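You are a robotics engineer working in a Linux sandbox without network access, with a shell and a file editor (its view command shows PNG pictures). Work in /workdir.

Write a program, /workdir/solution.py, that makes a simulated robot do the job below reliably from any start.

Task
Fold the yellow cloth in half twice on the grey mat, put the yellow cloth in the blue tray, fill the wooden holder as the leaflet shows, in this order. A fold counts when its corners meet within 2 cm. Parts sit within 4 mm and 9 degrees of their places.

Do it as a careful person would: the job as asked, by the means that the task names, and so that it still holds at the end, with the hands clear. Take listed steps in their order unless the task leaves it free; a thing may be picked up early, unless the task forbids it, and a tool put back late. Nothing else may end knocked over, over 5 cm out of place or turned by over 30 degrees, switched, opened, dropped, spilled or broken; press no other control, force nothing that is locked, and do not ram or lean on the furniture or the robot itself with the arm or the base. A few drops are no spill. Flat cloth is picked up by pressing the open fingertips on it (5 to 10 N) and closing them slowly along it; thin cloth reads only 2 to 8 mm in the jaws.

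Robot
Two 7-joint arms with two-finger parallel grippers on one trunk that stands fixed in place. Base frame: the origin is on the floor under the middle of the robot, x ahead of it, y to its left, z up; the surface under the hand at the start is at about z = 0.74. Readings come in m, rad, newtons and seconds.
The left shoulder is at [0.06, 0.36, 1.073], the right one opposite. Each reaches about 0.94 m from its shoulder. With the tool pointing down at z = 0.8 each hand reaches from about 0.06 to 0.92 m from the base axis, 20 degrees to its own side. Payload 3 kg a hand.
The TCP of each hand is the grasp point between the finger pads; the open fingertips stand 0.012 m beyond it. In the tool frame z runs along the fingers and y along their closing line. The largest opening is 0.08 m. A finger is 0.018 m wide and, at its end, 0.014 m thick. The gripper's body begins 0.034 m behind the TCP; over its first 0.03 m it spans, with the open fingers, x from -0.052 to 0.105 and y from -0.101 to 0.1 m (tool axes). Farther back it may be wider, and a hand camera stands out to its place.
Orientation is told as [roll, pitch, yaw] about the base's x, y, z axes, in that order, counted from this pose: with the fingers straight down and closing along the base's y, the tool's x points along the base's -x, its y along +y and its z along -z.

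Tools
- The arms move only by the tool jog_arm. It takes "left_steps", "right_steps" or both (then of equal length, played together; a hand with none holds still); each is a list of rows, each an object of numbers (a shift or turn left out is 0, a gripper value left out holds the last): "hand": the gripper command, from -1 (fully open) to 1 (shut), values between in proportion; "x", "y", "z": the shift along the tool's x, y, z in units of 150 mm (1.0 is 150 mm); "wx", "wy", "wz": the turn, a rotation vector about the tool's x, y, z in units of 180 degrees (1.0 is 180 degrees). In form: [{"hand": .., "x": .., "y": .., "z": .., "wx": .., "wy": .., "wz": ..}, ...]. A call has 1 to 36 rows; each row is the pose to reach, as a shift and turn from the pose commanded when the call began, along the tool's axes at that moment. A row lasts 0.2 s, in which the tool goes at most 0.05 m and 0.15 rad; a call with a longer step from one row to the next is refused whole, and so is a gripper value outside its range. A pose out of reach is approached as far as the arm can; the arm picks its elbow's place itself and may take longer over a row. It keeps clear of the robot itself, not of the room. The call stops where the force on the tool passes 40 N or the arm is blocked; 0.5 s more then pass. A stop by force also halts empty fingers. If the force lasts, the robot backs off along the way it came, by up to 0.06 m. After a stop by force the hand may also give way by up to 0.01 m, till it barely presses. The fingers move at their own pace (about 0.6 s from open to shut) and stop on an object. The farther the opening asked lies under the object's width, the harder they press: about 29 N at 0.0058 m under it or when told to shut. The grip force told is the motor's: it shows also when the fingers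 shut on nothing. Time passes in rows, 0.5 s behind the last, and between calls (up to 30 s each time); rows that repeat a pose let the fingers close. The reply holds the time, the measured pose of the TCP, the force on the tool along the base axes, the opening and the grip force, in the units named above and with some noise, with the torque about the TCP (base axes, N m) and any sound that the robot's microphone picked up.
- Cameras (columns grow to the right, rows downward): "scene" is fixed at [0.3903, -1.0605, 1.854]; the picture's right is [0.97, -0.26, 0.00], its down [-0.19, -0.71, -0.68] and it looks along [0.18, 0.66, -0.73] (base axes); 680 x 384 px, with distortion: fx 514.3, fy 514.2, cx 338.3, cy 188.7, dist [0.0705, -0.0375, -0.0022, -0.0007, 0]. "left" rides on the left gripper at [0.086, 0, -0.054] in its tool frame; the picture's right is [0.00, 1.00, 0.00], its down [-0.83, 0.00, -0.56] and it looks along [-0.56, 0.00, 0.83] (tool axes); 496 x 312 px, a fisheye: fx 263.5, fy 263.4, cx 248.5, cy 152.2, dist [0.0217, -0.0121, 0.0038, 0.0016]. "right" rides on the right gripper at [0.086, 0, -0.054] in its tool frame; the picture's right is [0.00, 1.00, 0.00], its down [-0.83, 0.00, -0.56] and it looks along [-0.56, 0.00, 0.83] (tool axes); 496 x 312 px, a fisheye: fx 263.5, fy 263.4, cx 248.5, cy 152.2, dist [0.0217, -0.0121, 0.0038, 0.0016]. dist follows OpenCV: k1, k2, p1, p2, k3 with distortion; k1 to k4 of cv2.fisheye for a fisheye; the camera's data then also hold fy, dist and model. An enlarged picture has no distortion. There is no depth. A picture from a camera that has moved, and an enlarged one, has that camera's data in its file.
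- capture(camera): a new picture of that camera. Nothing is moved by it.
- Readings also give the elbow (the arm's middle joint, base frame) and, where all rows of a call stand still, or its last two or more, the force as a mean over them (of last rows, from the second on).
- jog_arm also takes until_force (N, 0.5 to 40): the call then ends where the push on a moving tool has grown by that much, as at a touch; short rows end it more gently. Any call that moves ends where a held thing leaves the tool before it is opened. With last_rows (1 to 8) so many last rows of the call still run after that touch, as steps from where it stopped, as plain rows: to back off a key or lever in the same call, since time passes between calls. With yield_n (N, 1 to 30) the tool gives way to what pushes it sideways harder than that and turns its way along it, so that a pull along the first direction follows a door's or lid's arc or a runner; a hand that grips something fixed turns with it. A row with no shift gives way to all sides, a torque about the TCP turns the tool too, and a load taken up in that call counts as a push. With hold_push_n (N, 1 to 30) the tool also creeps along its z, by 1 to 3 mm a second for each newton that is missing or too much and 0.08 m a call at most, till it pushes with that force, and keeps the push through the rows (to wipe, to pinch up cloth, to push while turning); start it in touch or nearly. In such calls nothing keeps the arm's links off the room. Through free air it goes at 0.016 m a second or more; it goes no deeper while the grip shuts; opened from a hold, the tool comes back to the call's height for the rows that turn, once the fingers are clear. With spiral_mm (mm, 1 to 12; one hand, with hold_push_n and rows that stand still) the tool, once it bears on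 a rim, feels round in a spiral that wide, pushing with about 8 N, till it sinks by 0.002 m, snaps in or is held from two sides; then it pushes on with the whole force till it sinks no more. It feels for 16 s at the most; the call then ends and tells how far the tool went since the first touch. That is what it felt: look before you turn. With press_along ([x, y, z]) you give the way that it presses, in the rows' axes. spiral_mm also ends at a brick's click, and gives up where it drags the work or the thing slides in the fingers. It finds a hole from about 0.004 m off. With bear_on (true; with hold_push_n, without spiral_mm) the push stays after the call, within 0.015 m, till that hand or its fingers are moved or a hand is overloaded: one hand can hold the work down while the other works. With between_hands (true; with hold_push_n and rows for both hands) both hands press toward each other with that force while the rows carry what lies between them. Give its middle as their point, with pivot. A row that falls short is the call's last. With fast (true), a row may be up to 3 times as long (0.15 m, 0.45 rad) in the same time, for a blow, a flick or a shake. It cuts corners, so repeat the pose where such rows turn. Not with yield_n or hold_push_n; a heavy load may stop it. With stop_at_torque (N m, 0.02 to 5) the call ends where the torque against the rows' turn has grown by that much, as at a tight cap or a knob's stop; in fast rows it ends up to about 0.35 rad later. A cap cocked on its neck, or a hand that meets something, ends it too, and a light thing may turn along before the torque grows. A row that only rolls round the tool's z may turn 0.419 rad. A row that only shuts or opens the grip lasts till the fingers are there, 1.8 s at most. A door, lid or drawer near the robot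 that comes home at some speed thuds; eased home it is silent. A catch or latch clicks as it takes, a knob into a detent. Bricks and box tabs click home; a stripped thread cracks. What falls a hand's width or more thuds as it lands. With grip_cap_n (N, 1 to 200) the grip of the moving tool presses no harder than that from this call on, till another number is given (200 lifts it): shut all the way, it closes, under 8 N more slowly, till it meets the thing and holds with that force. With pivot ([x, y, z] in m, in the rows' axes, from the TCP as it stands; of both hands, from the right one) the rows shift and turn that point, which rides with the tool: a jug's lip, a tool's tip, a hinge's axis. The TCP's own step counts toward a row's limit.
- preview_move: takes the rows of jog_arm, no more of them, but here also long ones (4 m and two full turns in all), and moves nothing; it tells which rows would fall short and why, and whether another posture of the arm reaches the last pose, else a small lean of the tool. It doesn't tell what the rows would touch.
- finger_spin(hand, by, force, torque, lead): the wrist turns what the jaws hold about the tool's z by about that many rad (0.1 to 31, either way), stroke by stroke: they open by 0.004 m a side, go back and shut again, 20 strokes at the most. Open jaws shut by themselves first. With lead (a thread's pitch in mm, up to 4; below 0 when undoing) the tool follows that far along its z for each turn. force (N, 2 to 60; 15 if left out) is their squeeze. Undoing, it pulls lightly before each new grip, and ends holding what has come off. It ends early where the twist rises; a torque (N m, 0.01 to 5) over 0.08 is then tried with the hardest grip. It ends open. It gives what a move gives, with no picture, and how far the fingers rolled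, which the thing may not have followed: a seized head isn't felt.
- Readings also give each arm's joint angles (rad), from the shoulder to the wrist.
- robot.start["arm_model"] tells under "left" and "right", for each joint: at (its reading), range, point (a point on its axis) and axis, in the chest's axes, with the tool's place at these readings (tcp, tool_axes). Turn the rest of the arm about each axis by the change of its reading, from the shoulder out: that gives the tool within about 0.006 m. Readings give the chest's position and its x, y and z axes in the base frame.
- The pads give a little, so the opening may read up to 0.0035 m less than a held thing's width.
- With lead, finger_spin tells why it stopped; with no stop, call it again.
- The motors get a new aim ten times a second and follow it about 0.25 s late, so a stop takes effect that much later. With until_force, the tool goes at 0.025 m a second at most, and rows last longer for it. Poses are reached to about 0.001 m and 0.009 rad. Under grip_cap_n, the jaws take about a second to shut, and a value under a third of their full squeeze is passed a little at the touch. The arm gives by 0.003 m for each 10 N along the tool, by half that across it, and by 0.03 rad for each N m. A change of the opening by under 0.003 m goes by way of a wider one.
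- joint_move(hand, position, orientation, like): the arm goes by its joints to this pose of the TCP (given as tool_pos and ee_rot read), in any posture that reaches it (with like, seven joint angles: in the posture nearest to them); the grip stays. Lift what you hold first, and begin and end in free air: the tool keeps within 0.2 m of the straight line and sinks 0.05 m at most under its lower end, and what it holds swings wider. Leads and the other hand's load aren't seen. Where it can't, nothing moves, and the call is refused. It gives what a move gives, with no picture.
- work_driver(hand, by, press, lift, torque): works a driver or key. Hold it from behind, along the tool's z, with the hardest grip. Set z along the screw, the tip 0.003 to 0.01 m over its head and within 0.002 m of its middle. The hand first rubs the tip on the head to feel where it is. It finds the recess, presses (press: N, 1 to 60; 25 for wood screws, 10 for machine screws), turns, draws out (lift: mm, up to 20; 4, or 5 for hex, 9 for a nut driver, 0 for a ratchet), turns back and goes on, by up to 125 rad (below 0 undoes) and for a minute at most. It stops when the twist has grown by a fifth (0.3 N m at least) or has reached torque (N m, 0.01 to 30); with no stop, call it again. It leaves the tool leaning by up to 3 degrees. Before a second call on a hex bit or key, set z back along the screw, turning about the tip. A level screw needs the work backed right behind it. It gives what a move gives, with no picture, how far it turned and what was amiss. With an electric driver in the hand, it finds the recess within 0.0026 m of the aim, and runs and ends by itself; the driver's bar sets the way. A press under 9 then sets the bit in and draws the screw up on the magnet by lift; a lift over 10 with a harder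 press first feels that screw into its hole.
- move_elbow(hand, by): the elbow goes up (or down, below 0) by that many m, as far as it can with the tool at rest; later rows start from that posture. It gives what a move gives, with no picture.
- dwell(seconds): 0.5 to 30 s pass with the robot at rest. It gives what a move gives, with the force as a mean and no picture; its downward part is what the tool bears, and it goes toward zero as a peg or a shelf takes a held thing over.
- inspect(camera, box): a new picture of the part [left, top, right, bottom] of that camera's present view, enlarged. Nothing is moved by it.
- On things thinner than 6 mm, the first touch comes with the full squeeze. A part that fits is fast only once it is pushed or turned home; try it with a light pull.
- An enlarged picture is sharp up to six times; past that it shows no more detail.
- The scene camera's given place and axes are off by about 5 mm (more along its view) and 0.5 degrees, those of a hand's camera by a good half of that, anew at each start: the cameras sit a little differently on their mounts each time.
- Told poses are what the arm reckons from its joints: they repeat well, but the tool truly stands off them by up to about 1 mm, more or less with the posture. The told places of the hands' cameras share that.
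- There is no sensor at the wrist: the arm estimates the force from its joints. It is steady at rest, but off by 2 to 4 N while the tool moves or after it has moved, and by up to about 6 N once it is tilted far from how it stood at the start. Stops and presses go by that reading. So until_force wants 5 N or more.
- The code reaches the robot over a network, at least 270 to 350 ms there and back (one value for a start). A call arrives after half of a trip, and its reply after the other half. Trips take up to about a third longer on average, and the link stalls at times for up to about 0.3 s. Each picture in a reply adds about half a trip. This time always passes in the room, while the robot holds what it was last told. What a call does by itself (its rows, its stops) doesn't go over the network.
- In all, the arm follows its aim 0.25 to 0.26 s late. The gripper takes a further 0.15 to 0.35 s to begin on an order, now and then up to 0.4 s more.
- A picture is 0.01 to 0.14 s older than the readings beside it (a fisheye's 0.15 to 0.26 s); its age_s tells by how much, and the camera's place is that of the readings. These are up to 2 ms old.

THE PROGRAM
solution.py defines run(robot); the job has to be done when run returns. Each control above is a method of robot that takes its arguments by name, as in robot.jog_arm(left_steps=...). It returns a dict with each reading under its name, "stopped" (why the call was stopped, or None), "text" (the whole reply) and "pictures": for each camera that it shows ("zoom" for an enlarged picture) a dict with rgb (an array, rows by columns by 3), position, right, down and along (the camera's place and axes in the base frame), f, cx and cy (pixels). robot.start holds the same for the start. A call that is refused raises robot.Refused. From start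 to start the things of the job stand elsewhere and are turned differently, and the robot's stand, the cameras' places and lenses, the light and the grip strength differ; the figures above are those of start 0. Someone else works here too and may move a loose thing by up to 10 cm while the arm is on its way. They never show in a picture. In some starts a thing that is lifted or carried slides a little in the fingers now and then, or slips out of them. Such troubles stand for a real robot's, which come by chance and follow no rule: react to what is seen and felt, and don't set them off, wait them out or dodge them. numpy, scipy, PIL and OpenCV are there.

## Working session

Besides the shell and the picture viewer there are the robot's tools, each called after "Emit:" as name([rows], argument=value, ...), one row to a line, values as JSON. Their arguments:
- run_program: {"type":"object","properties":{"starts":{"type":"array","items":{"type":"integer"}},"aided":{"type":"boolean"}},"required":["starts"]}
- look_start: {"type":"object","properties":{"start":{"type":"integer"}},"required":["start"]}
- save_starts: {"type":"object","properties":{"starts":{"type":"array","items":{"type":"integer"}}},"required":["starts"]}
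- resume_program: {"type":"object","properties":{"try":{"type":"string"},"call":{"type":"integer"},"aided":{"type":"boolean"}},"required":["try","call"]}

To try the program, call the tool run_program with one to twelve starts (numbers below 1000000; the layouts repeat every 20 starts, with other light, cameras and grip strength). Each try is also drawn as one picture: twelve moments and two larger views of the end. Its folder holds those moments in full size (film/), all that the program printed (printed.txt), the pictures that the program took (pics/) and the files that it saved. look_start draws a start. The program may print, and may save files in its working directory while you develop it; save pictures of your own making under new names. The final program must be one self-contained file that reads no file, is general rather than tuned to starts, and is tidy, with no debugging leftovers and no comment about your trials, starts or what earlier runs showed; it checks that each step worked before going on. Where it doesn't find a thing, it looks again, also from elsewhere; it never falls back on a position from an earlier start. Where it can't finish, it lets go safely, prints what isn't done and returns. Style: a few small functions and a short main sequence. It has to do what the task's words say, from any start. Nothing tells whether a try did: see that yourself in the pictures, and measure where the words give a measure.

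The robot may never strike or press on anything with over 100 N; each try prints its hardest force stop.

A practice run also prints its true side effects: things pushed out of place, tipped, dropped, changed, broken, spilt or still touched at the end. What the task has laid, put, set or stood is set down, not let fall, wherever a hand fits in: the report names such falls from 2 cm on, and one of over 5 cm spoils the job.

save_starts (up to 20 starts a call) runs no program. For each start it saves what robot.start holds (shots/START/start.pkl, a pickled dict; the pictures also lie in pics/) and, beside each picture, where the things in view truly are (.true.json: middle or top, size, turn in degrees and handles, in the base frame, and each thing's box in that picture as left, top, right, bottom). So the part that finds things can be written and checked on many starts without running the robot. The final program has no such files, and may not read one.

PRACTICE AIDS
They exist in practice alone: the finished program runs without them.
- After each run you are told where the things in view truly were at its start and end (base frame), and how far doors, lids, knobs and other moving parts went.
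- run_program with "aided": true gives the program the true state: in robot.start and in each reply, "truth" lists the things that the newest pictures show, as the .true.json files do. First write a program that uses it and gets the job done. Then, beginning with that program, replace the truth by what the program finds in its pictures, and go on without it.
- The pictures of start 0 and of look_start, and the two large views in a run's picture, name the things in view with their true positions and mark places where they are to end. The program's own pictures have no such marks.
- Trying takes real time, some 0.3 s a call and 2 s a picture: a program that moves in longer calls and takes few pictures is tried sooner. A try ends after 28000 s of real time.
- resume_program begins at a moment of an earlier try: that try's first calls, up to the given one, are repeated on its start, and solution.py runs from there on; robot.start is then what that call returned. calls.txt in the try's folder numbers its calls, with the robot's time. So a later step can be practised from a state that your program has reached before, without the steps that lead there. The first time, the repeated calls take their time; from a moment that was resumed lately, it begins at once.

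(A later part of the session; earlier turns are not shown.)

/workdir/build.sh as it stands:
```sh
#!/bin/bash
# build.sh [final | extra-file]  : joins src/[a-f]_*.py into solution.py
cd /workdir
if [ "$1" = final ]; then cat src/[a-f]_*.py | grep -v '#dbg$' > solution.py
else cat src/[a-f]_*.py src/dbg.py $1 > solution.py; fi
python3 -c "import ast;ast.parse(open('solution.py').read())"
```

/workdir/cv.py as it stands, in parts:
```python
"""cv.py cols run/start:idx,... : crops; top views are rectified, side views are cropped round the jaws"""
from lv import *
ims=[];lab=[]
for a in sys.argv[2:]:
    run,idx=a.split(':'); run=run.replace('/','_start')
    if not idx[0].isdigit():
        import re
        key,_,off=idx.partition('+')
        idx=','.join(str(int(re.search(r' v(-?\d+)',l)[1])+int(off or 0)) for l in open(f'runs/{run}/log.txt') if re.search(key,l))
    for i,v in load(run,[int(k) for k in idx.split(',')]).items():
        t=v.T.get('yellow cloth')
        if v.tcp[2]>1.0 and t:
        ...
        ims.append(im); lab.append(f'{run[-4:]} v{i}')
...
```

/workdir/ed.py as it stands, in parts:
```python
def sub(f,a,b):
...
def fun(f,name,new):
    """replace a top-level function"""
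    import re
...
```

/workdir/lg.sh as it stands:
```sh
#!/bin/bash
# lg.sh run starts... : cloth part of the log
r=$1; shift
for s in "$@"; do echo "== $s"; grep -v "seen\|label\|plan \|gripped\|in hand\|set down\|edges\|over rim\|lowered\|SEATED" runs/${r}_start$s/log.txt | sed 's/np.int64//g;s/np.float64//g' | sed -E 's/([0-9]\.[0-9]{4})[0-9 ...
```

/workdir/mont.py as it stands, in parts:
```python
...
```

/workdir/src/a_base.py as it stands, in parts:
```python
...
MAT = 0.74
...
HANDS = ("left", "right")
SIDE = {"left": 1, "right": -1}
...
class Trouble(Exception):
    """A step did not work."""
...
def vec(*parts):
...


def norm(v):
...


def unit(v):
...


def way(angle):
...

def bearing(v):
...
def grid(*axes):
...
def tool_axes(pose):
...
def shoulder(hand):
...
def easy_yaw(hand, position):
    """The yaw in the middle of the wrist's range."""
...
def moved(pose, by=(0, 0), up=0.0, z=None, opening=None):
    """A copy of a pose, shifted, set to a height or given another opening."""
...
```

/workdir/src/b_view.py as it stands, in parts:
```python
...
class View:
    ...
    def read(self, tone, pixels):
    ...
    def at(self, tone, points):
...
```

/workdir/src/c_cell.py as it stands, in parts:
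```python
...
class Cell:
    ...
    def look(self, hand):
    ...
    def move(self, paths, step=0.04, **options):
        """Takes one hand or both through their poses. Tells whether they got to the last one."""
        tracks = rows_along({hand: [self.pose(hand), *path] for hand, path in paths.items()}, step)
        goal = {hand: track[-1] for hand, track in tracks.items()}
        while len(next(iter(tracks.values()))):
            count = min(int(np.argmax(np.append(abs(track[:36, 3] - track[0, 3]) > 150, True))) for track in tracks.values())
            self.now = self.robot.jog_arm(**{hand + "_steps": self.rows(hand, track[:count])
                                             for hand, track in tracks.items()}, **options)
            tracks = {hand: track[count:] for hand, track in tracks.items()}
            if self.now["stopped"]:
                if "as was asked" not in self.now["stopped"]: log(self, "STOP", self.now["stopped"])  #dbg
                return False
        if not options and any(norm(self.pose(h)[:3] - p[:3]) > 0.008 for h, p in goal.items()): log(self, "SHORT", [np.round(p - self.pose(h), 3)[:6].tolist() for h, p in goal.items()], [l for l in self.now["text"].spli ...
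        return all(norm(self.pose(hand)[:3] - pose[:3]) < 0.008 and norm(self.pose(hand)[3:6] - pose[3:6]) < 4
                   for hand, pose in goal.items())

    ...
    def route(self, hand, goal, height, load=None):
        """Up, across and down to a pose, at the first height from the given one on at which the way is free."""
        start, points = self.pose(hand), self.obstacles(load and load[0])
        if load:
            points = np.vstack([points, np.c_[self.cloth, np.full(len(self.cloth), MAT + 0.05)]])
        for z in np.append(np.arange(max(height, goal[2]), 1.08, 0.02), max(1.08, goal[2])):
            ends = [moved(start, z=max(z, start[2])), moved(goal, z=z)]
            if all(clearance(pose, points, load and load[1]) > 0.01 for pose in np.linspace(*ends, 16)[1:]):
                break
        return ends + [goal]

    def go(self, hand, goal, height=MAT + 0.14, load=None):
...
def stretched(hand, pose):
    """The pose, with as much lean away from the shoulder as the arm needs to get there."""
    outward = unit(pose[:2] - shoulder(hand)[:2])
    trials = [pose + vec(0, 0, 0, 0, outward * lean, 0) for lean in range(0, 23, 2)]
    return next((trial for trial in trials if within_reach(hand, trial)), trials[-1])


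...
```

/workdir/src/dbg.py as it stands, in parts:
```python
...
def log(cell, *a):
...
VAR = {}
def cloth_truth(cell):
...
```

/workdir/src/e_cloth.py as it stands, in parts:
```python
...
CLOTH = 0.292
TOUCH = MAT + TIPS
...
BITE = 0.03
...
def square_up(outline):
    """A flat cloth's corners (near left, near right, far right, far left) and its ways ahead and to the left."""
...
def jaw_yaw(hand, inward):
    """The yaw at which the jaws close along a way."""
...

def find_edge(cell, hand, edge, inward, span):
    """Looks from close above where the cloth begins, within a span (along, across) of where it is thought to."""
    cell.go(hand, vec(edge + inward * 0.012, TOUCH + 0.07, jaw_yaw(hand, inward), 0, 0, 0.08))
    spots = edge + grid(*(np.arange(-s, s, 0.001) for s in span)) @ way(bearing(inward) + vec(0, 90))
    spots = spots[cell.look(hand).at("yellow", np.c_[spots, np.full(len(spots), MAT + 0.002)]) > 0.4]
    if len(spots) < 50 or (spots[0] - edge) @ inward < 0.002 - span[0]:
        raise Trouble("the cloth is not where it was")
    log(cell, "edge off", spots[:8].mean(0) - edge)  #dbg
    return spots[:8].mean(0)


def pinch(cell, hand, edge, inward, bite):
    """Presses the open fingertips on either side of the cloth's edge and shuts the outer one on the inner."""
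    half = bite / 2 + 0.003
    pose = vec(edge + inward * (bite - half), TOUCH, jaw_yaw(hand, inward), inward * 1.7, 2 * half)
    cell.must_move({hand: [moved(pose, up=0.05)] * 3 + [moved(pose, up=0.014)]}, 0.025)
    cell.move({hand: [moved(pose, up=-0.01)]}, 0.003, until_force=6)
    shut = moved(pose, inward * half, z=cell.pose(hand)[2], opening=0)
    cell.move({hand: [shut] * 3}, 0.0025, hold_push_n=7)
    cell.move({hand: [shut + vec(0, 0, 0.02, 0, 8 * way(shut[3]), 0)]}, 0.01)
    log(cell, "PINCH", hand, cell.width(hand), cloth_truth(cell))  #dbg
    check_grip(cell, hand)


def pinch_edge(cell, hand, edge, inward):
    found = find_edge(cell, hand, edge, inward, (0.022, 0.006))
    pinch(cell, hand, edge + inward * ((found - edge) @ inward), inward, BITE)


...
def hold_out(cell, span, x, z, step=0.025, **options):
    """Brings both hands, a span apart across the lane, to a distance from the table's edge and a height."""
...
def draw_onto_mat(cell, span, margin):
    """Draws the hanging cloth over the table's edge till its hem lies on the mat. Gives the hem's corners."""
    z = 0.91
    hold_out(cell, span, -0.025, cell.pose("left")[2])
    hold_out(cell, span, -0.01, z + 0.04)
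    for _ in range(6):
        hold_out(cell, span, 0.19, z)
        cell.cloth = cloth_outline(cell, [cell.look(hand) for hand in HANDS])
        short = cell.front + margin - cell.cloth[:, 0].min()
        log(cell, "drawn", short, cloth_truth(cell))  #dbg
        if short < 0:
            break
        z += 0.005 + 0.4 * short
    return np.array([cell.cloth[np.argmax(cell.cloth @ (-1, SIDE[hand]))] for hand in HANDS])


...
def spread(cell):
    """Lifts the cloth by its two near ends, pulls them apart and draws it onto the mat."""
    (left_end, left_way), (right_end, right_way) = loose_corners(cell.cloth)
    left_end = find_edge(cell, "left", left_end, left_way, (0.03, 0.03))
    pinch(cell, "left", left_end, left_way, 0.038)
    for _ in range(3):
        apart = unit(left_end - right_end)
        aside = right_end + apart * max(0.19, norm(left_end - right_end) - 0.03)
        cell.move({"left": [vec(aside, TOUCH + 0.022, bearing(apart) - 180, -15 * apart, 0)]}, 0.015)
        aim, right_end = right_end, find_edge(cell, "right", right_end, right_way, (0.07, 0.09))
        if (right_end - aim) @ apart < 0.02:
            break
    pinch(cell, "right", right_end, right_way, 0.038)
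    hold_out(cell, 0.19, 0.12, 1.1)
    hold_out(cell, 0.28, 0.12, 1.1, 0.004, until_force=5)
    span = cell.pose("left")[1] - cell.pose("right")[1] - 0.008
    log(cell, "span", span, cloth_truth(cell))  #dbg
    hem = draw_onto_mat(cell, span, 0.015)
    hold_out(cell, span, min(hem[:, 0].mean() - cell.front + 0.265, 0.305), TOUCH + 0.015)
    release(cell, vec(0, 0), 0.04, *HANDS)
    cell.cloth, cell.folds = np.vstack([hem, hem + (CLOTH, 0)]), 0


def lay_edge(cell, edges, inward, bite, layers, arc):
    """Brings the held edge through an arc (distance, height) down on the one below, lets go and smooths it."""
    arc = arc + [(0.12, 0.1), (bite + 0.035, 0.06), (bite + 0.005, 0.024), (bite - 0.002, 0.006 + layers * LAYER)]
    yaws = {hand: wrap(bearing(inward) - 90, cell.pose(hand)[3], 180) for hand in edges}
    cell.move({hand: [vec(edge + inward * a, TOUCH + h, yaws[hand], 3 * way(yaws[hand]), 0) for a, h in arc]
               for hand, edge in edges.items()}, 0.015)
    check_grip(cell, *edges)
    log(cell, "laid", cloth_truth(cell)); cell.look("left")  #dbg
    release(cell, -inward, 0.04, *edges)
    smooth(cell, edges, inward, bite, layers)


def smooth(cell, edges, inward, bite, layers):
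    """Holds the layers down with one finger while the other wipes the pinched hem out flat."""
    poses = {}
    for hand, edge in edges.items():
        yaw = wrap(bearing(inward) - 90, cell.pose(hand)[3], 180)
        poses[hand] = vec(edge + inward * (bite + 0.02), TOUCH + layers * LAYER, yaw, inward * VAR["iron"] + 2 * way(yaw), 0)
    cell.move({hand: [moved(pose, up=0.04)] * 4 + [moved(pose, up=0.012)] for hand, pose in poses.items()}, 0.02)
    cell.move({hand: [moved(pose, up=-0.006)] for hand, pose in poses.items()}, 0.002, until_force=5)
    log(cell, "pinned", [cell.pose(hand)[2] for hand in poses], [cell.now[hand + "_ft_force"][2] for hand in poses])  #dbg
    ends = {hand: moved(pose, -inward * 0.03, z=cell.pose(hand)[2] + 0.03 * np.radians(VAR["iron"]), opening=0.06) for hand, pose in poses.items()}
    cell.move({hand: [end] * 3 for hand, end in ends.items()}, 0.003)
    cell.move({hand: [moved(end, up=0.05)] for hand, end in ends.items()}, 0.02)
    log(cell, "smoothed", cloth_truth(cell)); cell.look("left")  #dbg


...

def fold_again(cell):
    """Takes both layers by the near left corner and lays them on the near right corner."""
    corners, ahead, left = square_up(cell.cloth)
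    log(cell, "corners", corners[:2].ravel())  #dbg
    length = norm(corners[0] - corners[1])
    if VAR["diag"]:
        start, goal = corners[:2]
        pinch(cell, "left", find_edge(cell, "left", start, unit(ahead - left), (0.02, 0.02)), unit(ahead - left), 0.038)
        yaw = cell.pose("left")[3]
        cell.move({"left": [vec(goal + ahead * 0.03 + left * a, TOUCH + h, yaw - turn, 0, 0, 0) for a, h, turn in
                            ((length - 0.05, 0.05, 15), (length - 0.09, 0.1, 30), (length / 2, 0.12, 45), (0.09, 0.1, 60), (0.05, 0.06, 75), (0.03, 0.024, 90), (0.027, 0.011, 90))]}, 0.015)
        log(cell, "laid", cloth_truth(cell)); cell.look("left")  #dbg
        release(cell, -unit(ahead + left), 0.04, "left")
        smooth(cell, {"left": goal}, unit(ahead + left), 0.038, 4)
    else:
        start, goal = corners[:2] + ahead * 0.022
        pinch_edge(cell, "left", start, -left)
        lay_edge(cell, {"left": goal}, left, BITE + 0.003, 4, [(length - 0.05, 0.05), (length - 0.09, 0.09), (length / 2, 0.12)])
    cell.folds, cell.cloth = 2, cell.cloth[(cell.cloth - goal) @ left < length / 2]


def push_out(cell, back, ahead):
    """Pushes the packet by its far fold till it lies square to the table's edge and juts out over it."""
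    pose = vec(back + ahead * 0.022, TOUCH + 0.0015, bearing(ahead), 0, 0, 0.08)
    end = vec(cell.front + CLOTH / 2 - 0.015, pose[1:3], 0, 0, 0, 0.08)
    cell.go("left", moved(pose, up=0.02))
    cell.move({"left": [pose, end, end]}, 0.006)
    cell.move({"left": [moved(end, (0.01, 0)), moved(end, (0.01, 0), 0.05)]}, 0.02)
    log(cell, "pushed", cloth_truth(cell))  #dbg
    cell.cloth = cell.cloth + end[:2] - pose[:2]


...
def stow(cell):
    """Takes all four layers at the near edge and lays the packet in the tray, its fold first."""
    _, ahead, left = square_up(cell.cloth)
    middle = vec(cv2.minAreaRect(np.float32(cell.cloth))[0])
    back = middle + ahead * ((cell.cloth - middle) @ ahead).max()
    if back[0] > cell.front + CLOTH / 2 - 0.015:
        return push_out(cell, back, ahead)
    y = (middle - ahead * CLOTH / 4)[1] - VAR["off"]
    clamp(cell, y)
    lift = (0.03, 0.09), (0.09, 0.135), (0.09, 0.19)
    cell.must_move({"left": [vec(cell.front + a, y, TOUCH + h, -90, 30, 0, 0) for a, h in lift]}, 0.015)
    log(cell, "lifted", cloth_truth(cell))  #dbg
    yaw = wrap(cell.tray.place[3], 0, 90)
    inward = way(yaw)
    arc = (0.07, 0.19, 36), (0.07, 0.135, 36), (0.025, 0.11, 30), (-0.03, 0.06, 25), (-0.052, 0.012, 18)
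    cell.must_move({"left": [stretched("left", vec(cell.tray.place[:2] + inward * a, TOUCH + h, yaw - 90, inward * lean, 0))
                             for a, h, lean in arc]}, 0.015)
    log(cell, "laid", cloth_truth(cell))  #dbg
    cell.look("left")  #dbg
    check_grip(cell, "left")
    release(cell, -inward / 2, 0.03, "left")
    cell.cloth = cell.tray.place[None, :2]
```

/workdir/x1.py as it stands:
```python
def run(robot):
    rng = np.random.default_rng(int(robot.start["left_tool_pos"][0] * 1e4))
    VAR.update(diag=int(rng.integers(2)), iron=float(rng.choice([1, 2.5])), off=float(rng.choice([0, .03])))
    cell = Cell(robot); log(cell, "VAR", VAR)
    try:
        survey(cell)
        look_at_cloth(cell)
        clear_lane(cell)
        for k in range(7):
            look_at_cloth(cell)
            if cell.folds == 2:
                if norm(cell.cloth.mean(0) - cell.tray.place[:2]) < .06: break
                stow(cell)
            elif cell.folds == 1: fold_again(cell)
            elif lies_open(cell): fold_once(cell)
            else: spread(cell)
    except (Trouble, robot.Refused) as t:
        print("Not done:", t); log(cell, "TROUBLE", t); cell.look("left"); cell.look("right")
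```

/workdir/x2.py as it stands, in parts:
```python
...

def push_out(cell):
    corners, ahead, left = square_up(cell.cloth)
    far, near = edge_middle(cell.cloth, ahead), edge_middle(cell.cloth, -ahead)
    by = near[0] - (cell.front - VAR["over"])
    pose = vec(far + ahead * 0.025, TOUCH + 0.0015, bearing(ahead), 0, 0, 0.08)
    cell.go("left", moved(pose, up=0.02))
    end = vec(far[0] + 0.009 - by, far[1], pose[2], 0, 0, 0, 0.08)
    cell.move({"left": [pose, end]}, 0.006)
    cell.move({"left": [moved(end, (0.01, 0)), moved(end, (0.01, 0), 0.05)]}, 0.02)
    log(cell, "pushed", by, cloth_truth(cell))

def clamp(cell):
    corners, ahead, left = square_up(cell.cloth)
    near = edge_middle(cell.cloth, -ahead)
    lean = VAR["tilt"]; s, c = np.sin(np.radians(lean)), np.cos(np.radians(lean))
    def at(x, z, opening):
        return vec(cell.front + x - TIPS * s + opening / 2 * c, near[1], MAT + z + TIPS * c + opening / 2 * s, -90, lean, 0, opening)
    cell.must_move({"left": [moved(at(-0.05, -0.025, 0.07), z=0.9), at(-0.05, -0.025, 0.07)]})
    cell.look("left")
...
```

```bash
cd /workdir && W=150 ./lg.sh 022 2047 | sed 's/ open [0-9.]*//' | sed -n '8,34p'; W=150 ./lg.sh 022 2062 | sed 's/ open [0-9.]*//' | sed -n '/ hem/,/pushed/p';  W=150 ./lg.sh 022 2059 | sed 's/ open [0-9.]*//' | sed -n '/ hem/,/CLAMP/p'; W=330 ./lg.sh 022 2050 | sed 's/ open [0-9.]*//' | sed -n '8,20p'
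```

```text
[52 v9] PINCH right 0.0024 | 708,142,1 784,85,9 646,69,22 608,235,27 top 52 d 95 98 232
[59 v9] span 0.2615 | 630,280,85 650,15,83 647,-7,353 647,269,353 top 364 d 266 269 393
[66 v11] drawn -0.0090 | 555,292,1 557,5,11 718,-4,164 718,266,163 top 174 d 222 231 375
[75 v11] released | 562,294,1 564,5,12 822,-2,20 808,275,11 top 20 d 247 258 394
[80 v13] LOOK [0.282 0.303] 0.0786 | 562,294,1 564,5,12 822,-2,20 808,275,11 top 20 d 247 258 394
[85 v14] edge off [-0.003  -0.0025]
[94 v14] PINCH left 0.0027 | 589,290,20 562,11,11 821,-2,20 804,276,11 top 33 d 216 259 373
[96 v15] edge off [-0.004   0.0015]
[105 v15] PINCH right 0.0027 | 590,290,20 591,14,31 816,-3,20 804,276,11 top 34 d 215 226 370
[115 v17] drawn 0.0129 | 718,281,160 717,5,171 541,-3,7 552,282,5 top 172 d 227 241 368
[118 v19] drawn 0.0129 | 718,281,169 718,4,180 544,-3,6 556,281,5 top 182 d 231 246 371
[120 v21] drawn -0.0035 | 717,280,180 718,5,191 560,-5,6 568,280,5 top 193 d 230 243 369
[120 v21] hem [ 0.567   0.278   0.5595 -0.001 ]
[125 v21] laid | 596,285,12 587,8,22 560,-5,7 569,280,5 top 24 d 28 34 292
[129 v22] released | 579,284,18 568,10,18 557,-5,6 569,282,6 top 22 d 16 22 290
[134 v23] pinned [(0.7556), (0.756)] [3.4, 0.3]
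[139 v23] smoothed | 513,288,11 506,11,-16 512,-3,-16 514,282,-4 top 15 d 15 16 292
[145 v25] LOOK [0.304 0.147] 0.0413 | 513,288,11 506,11,-16 512,-3,-16 514,282,-4 top 15 d 15 16 292
[147 v26] LOOK [0.305 0.149] 0.0422 | 513,288,11 506,11,-16 512,-3,-16 514,282,-4 top 15 d 15 16 292
[147 v26] corners [0.513  0.2915 0.5115 0.002 ]
[153 v27] edge off [-0.0075 -0.008 ]
[162 v27] PINCH left 0.0024 | 538,261,43 508,12,-19 514,-3,-19 527,275,16 top 43 d 16 32 280
[168 v27] laid | 545,25,35 502,11,-10 506,-2,-9 505,261,10 top 35 d 14 64 264
[171 v28] released | 530,-6,20 505,12,-17 512,-3,-17 506,261,10 top 32 d 17 41 268
[177 v29] pinned [(0.7572)] [3.9]
[181 v29] smoothed | 509,-28,-39 527,-8,-52 533,-23,-42 492,237,-28 top 37 d 19 25 266
[192 v31] LOOK [0.133 0.261] 0.0236 | 509,-28,-39 527,-8,-52 533,-23,-42 492,237,-28 top 37 d 19 25 266
[183 v27] hem [ 0.6145  0.239   0.6115 -0.046 ]
[189 v27] laid | 642,244,7 640,-43,11 607,-48,1 612,235,11 top 24 d 32 35 294
[193 v28] released | 627,246,6 622,-43,4 605,-48,2 612,235,11 top 20 d 18 19 295
[198 v29] pinned [(0.7561), (0.7552)] [2.1, -0.5]
[204 v29] smoothed | 579,247,3 579,-42,3 573,-49,1 566,231,1 top 18 d 9 21 296
[209 v31] LOOK [0.308 0.15 ] 0.043 | 579,247,3 579,-42,3 573,-49,1 566,231,1 top 18 d 9 21 296
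[209 v31] corners [ 0.5785  0.2525  0.577  -0.0505]
[213 v32] edge off [ 0.0015 -0.005 ]
[222 v32] PINCH left 0.0033 | 578,217,20 579,-40,3 573,-49,1 579,228,21 top 33 d 11 11 278
[227 v32] laid | 577,-19,17 584,-41,2 573,-50,1 586,-16,23 top 45 d 11 14 43
[231 v33] released | 579,-57,35 584,-41,3 573,-51,1 590,-15,27 top 40 d 15 35 48
[237 v34] pinned [(0.7597)] [1.4]
[242 v34] smoothed | 577,-77,12 585,-41,2 573,-51,1 576,-38,12 top 34 d 14 16 39
[245 v36] LOOK [0.154 0.174] 0.0221 | 577,-77,12 585,-41,2 573,-51,1 576,-38,12 top 34 d 14 16 39
[253 v36] pushed | 577,-77,13 585,-41,2 573,-51,1 575,-38,11 top 34 d 14 16 39
[166 v32] hem [ 0.5185  0.2555  0.5125 -0.028 ]
[171 v32] laid | 547,258,7 532,-25,10 509,-30,1 523,252,10 top 24 d 25 25 291
[175 v33] released | 533,260,7 521,-26,7 509,-30,1 523,252,10 top 21 d 13 14 291
[180 v34] pinned [(0.756), (0.7552)] [1.5, 0.7]
[185 v34] smoothed | 476,263,6 475,-27,3 469,-29,-12 467,252,-1 top 19 d 16 16 293
[191 v36] LOOK [0.306 0.146] 0.0424 | 476,263,6 475,-27,3 469,-29,-12 467,252,-1 top 19 d 16 16 293
[193 v37] LOOK [0.145 0.304] 0.0427 | 476,263,6 475,-27,3 469,-29,-12 467,252,-1 top 19 d 16 16 293
[193 v37] corners [ 0.4705  0.26    0.475  -0.037 ]
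[196 v38] edge off [-0.0005  0.0035]
[204 v38] PINCH left 0.003 | 467,209,24 475,-25,4 470,-29,-12 474,245,16 top 38 d 17 38 275
[210 v38] laid | 466,-15,22 474,-19,2 469,-28,-11 488,-2,21 top 35 d 17 22 45
[214 v39] released | 460,-23,12 475,-16,3 470,-29,-12 476,0,37 top 38 d 19 20 57
[219 v40] pinned [(0.7596)] [2.1]
[224 v40] smoothed | 459,-68,4 475,-59,2 471,-72,-12 476,-61,32 top 35 d 18 20 46
[227 v42] LOOK [0.157 0.162] 0.0215 | 459,-68,4 475,-59,2 471,-72,-12 476,-61,32 top 35 d 18 20 46
[240 v43] SHORT [[-0.005, 0.001, -0.007, -0.408, -0.765, 0.097]] [] {'left': array([  0.4648,  -0.0158,   0.7457, -90.    ,  50.    ,   0.    ,   0.  
[240 v43] CLAMP 0.0046 | 455,-69,6 472,-58,3 461,-71,-3 476,-59,37 top 37 d 11 18 44
[84 v12] PINCH right 0.0026 | 527,47,6 601,2,2 472,-40,19 433,109,28 top 66 d 87 104 201
[91 v12] span 0.2405 | 479,203,75 479,-60,95 499,-27,348 499,219,352 top 367 d 246 256 380
[98 v14] drawn -0.0135 | 406,214,1 431,-72,11 569,-24,157 569,215,163 top 174 d 207 230 353
[111 v14] released | 418,215,1 444,-75,11 727,-41,15 703,218,11 top 15 d 260 285 402
[117 v16] LOOK [0.297 0.298] 0.085 | 418,215,1 444,-75,11 727,-41,15 703,218,11 top 15 d 260 285 402
[122 v17] edge off [-0.0009 -0.0026]
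[127 v17] STOP stopped in row 4 (left hand): the force on the tool passed its limit at 40 N (the readings are from after the stop); the commanded pose is now the measured one
[129 v17] PINCH left 0.018 | 437,209,24 443,-74,11 727,-41,15 700,220,11 top 24 d 262 264 390
[132 v18] edge off [-0.0028 -0.0027]
[141 v18] PINCH right 0.0029 | 441,209,23 462,-71,19 727,-46,14 700,220,11 top 35 d 260 266 383
[149 v18] SHORT [[0.002, 0.0, -0.012, 0.178, 1.929, -0.541], [0.0, 0.001, -0.0, -0.012, 0.001, -0.011]] ["left hand out of reach, approached as far as the arm can: row 6 (row 6: the arm would meet the robot's body; short by 0.012 m and 0.035 rad)"] {'left': array([  0.37  ,   0.2176,   0.95  , -90.    ,  19.9905, -13.1858,   0. 
[152 v20] drawn 0.0489 | 415,-46,20 559,-44,159 375,-23,24 424,46,1 top 172 d 46 88 229
[154 v22] drawn 0.0324 | 454,-39,9 558,-45,183 419,-16,18 423,45,1 top 196 d 43 63 244
```

```bash
cd /workdir && ls runs/022_start2050/film; awk '$2>118 && $2<131' runs/022_start2050/calls.txt; python3 lv.py 3 022/2042:19,20 022/2050:17,18 022/2059:42,43
```

```text
00_0s.png
01_13s.png
02_28s.png
03_40s.png
04_54s.png
05_68s.png
06_88s.png
07_102s.png
08_117s.png
09_132s.png
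10_149s.png
11_165s.png
57 121.5 s jog_arm
58 121.8 s capture
59 123.8 s jog_arm
60 125.9 s jog_arm
61 127.4 s jog_arm
62 129.3 s jog_arm
```

View /workdir/v/a.png

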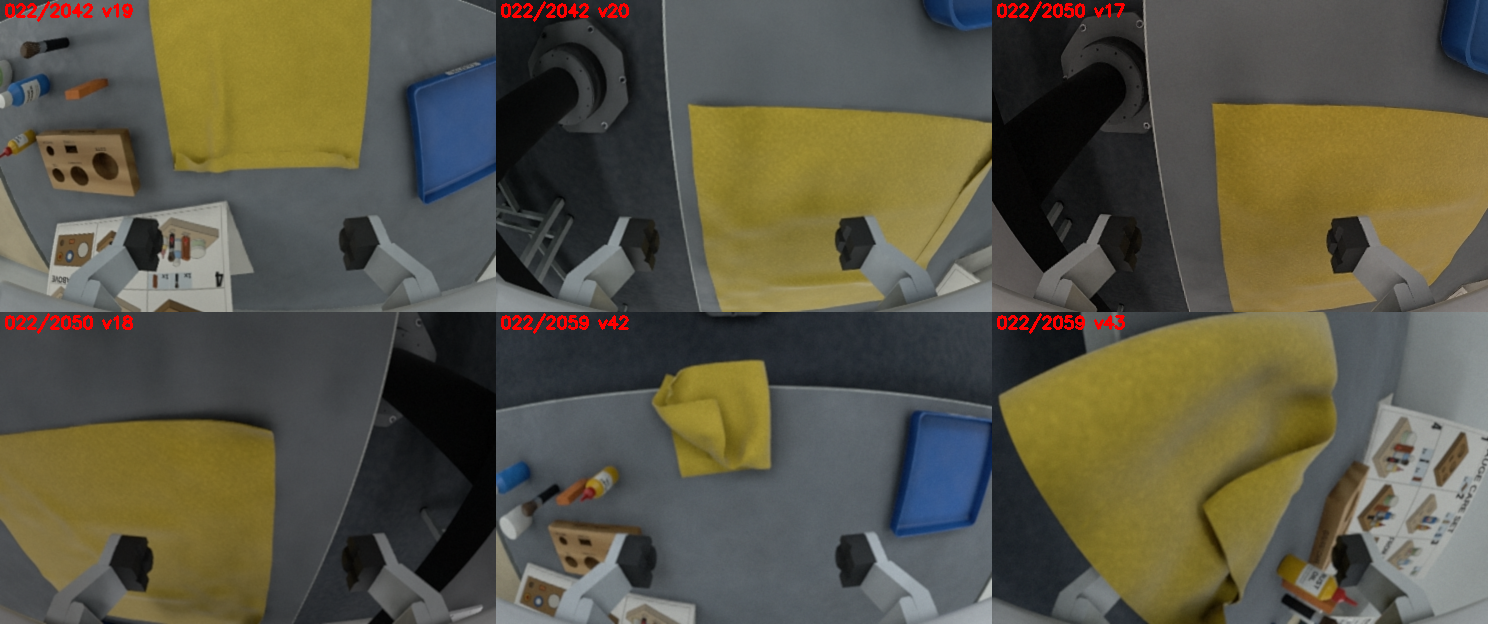

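```bash
cd /workdir
python3 - <<'E'
from ed import *
fun('e','find_edge','''
def hover(cell, hand, edge, inward):
    """A picture from close above a place where the cloth is to be pinched."""
    cell.go(hand, vec(edge + inward * 0.012, TOUCH + 0.07, jaw_yaw(hand, inward), 0, 0, 0.08))
    return cell.look(hand)


def first_yellow(view, edge, inward, span=(0.022, 0.006)):
    """Where the cloth begins, going inward, within a span (along, across) of where it is thought to."""
    spots = edge + grid(*(np.arange(-s, s, 0.001) for s in span)) @ way(bearing(inward) + vec(0, 90))
    yellow = [view.at("yellow", np.c_[spots + inward * a, np.full(len(spots), MAT + 0.002)]) for a in (0, 0.003, 0.006)]
    spots = spots[np.min(yellow, 0) > 0.45]
    if len(spots) < 50 or (spots[0] - edge) @ inward < 0.002 - span[0]:
        raise Trouble("the cloth is not where it was")
    return spots[:8].mean(0)
''')
fun('e','pinch_edge','''
def pinch_beside(cell, hand, corner, inward, along, inset):
    """Pinches the edge that runs along a way from a corner, a little way from that corner."""
    view = hover(cell, hand, corner + along * inset, inward)
    edge, side = first_yellow(view, corner + along * inset, inward), first_yellow(view, corner + inward * 0.035, along)
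    log(cell, "edge off", (edge - corner) @ inward, (side - corner) @ along)  #dbg
    pinch(cell, hand, inward * (edge @ inward) + along * (side @ along + inset), inward, BITE)
''')
sub('e','''    cell.move({hand: [shut] * 3}, 0.0025, hold_push_n=7)
''','''    log(cell, "touch", shut[2], cell.now[hand + "_ft_force"], cell.now[hand + "_joint angles"])  #dbg
    cell.move({hand: [shut] * 3}, 0.0025, hold_push_n=7)
    if cell.now["stopped"]:
        raise Trouble("the pinch was stopped")
''')
sub('e','find_edge(cell, "left", left_end, left_way, (0.03, 0.03))','first_yellow(hover(cell, "left", left_end, left_way), left_end, left_way, (0.03, 0.03))')
sub('e','''        aim, right_end = right_end, find_edge(cell, "right", right_end, right_way, (0.07, 0.09))
''','''        aim = right_end
        right_end = first_yellow(hover(cell, "right", aim, right_way), aim, right_way, (0.07, 0.09))
''')
sub('e','min(hem[:, 0].mean() - cell.front + 0.265, 0.305), TOUCH + 0.015)','min(hem[:, 0].mean() + 0.27, cell.front + 0.305, 0.85) - cell.front, TOUCH + 0.02)')
sub('e','inward * VAR["iron"] + 2 * way(yaw)','-inward * VAR["iron"] + 2 * way(yaw)')
sub('e','''    return np.array([cell.cloth[np.argmax(cell.cloth @ (-1, SIDE[hand]))] for hand in HANDS])
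''','''    hem = np.array([cell.cloth[np.argmax(cell.cloth @ (-1, SIDE[hand]))] for hand in HANDS])
    return hem
''')
fun('e','fold_once','''
def true_corner(outline, corner, inward, along):
    """Where the two sides of a corner would meet if its tip lay flat; they run inward and along from it."""
    offsets = (outline - corner) @ np.transpose([inward, along])
    sides = [offsets[(abs(offsets[:, 1 - k] - 0.032) < 0.012) & (abs(offsets[:, k]) < 0.019), k] for k in (0, 1)]
    if min(map(len, sides)) < 4:
        raise Trouble("a corner of the cloth does not lie flat")
    return corner + inward * np.median(sides[0]) + along * np.median(sides[1])


def fold_once(cell):
    """Takes the near edge in both hands, draws the cloth onto the mat anew and lays that edge on the hem."""
    corners, ahead, left = square_up(cell.cloth)
    for hand, corner in zip(HANDS, corners):
        pinch_beside(cell, hand, corner, ahead, -left * SIDE[hand], 0.022)
    span = CLOTH - 0.044
    hold_out(cell, span, 0.15, 1.08)
    hem = draw_onto_mat(cell, span, 0.028)
    log(cell, "hem", hem.ravel())  #dbg
    if abs(norm(hem[0] - hem[1]) - CLOTH) > 0.025:
        raise Trouble("the hem does not lie straight")
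    left = unit(hem[0] - hem[1])
    ahead = way(bearing(left) - 90)
    hem = np.array([true_corner(cell.cloth, corner, ahead, -left * SIDE[hand]) for hand, corner in zip(HANDS, hem)])
    log(cell, "hem", hem.ravel())  #dbg
    cell.cloth, cell.folds = np.vstack([hem, hem + ahead * CLOTH / 2]), 1
    edges = {hand: hem.mean(0) + unit(hem[0] - hem[1]) * SIDE[hand] * span / 2 for hand in HANDS}
    lay_edge(cell, edges, ahead, 2, [(0.16, 0.12)])
    smooth(cell, edges, ahead, 2)
''')
fun('e','fold_again','''
def fold_again(cell):
    """Takes both layers by the near left corner and lays them on the near right corner."""
    corners, ahead, left = square_up(cell.cloth)
    length, goal = norm(corners[0] - corners[1]), true_corner(cell.cloth, corners[1], ahead, left)
    log(cell, "corners", corners[:2].ravel(), goal)  #dbg
    pinch_beside(cell, "left", corners[0], -left, ahead, VAR["inset"])
    cell.folds, cell.cloth = 2, cell.cloth[(cell.cloth - goal) @ left < length / 2]
    lay_edge(cell, {"left": goal + ahead * VAR["inset"] + left * 0.003}, left, 4, [(length - 0.05, 0.05), (length - 0.09, 0.09), (length / 2, 0.12)])
    smooth(cell, {"left": goal + ahead * 0.02}, left, 4)
''')
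sub('e','def lay_edge(cell, edges, inward, bite, layers, arc):\n    """Brings the held edge through an arc (distance, height) down on the one below, lets go and smooths it."""','def lay_edge(cell, edges, inward, layers, arc):\n    """Brings the held edge through an arc (distance, height) down on the one below and lets go."""')
sub('e','(bite + 0.035, 0.06), (bite + 0.005, 0.024), (bite - 0.002,','(BITE + 0.035, 0.06), (BITE + 0.005, 0.024), (BITE - 0.002,')
sub('e','    smooth(cell, edges, inward, bite, layers)\n','')
sub('e','def smooth(cell, edges, inward, bite, layers):','def smooth(cell, edges, inward, layers):')
sub('e','(bite + 0.02)','(BITE + 0.02)')
fun('e','push_out','''
def push_out(cell):
    """Pushes the packet by its far fold till it lies square to the table's edge and juts out over it."""
    _, ahead, left = square_up(cell.cloth)
    middle = vec(cv2.minAreaRect(np.float32(cell.cloth))[0]) + left * 0.012
    offsets = (cell.cloth - middle) @ np.transpose([ahead, left])
    back = middle + ahead * offsets[abs(offsets[:, 1]) < 0.05, 0].max()
    if back[0] < cell.front + CLOTH / 2 - 0.014:
        return False
    pose = vec(back + ahead * 0.022, TOUCH + 0.0015, bearing(ahead), 0, 0, 0.06)
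    end = vec(cell.front + CLOTH / 2 - 0.017, pose[1:3], 0, 0, 0, 0.06)
    cell.go("left", moved(pose, up=0.02))
    cell.move({"left": [pose, end, end]}, 0.006)
    cell.move({"left": [moved(end, (0.01, 0)), moved(end, (0.01, 0), 0.05)]}, 0.02)
    log(cell, "pushed", back[0] - cell.front, cloth_truth(cell))  #dbg
    cell.cloth = cell.cloth + end[:2] - pose[:2]
    return True
''')
sub('e','''    _, ahead, left = square_up(cell.cloth)
    middle = vec(cv2.minAreaRect(np.float32(cell.cloth))[0])
    back = middle + ahead * ((cell.cloth - middle) @ ahead).max()
    if back[0] > cell.front + CLOTH / 2 - 0.015:
        return push_out(cell, back, ahead)
    y = (middle - ahead * CLOTH / 4)[1] - VAR["off"]
''','''    if push_out(cell):
        return
    near = cell.cloth[cell.cloth[:, 0] < cell.front + 0.03, 1]
    y = (near.min() + near.max()) / 2 - VAR["off"]
''')
sub('c','''        if not options and any(norm(self.pose(h)[:3] - p[:3]) > 0.008''','''        if not options and 0.004 < max(norm(self.pose(hand)[:3] - pose[:3]) for hand, pose in goal.items()) < 0.04:
            self.now = self.robot.dwell(seconds=0.5)
        if not options and any(norm(self.pose(h)[:3] - p[:3]) > 0.008''')
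sub('c','ends = [moved(start, z=max(z, start[2])), moved(goal, z=z)]','ends = [stretched(hand, moved(start, z=max(z, start[2]))), moved(goal, z=z)]')
sub('c','''    return next((trial for trial in trials if within_reach(hand, trial)), trials[-1])''','''    return next((trial for trial in trials if arm_length(hand, trial) < 0.706), trials[-1])''')
fun('a','within_reach','''
def arm_length(hand, pose):
    """How far the wrist is from the shoulder."""
    along = tool_axes(pose)[:, 2]
    flange = pose[:3] - 0.207 * along - shoulder(hand)
    return norm(flange - 0.088 * unit(flange - along * (flange @ along)))


def within_reach(hand, pose):
    return 0.27 < arm_length(hand, pose) < 0.706 and abs(pose[3] - easy_yaw(hand, pose)) < 140
''')
s=open('x1.py').read()
s=s.replace('diag=int(rng.integers(2)), iron=float(rng.choice([1, 2.5]))','inset=float(rng.choice([.035, .05])), iron=float(rng.choice([2, 4]))')
open('x1.py','w').write(s)
E
./build.sh x1.py; python3 cv.py 4 022/2062:31,33,35,36
```

```text
(no output)
```

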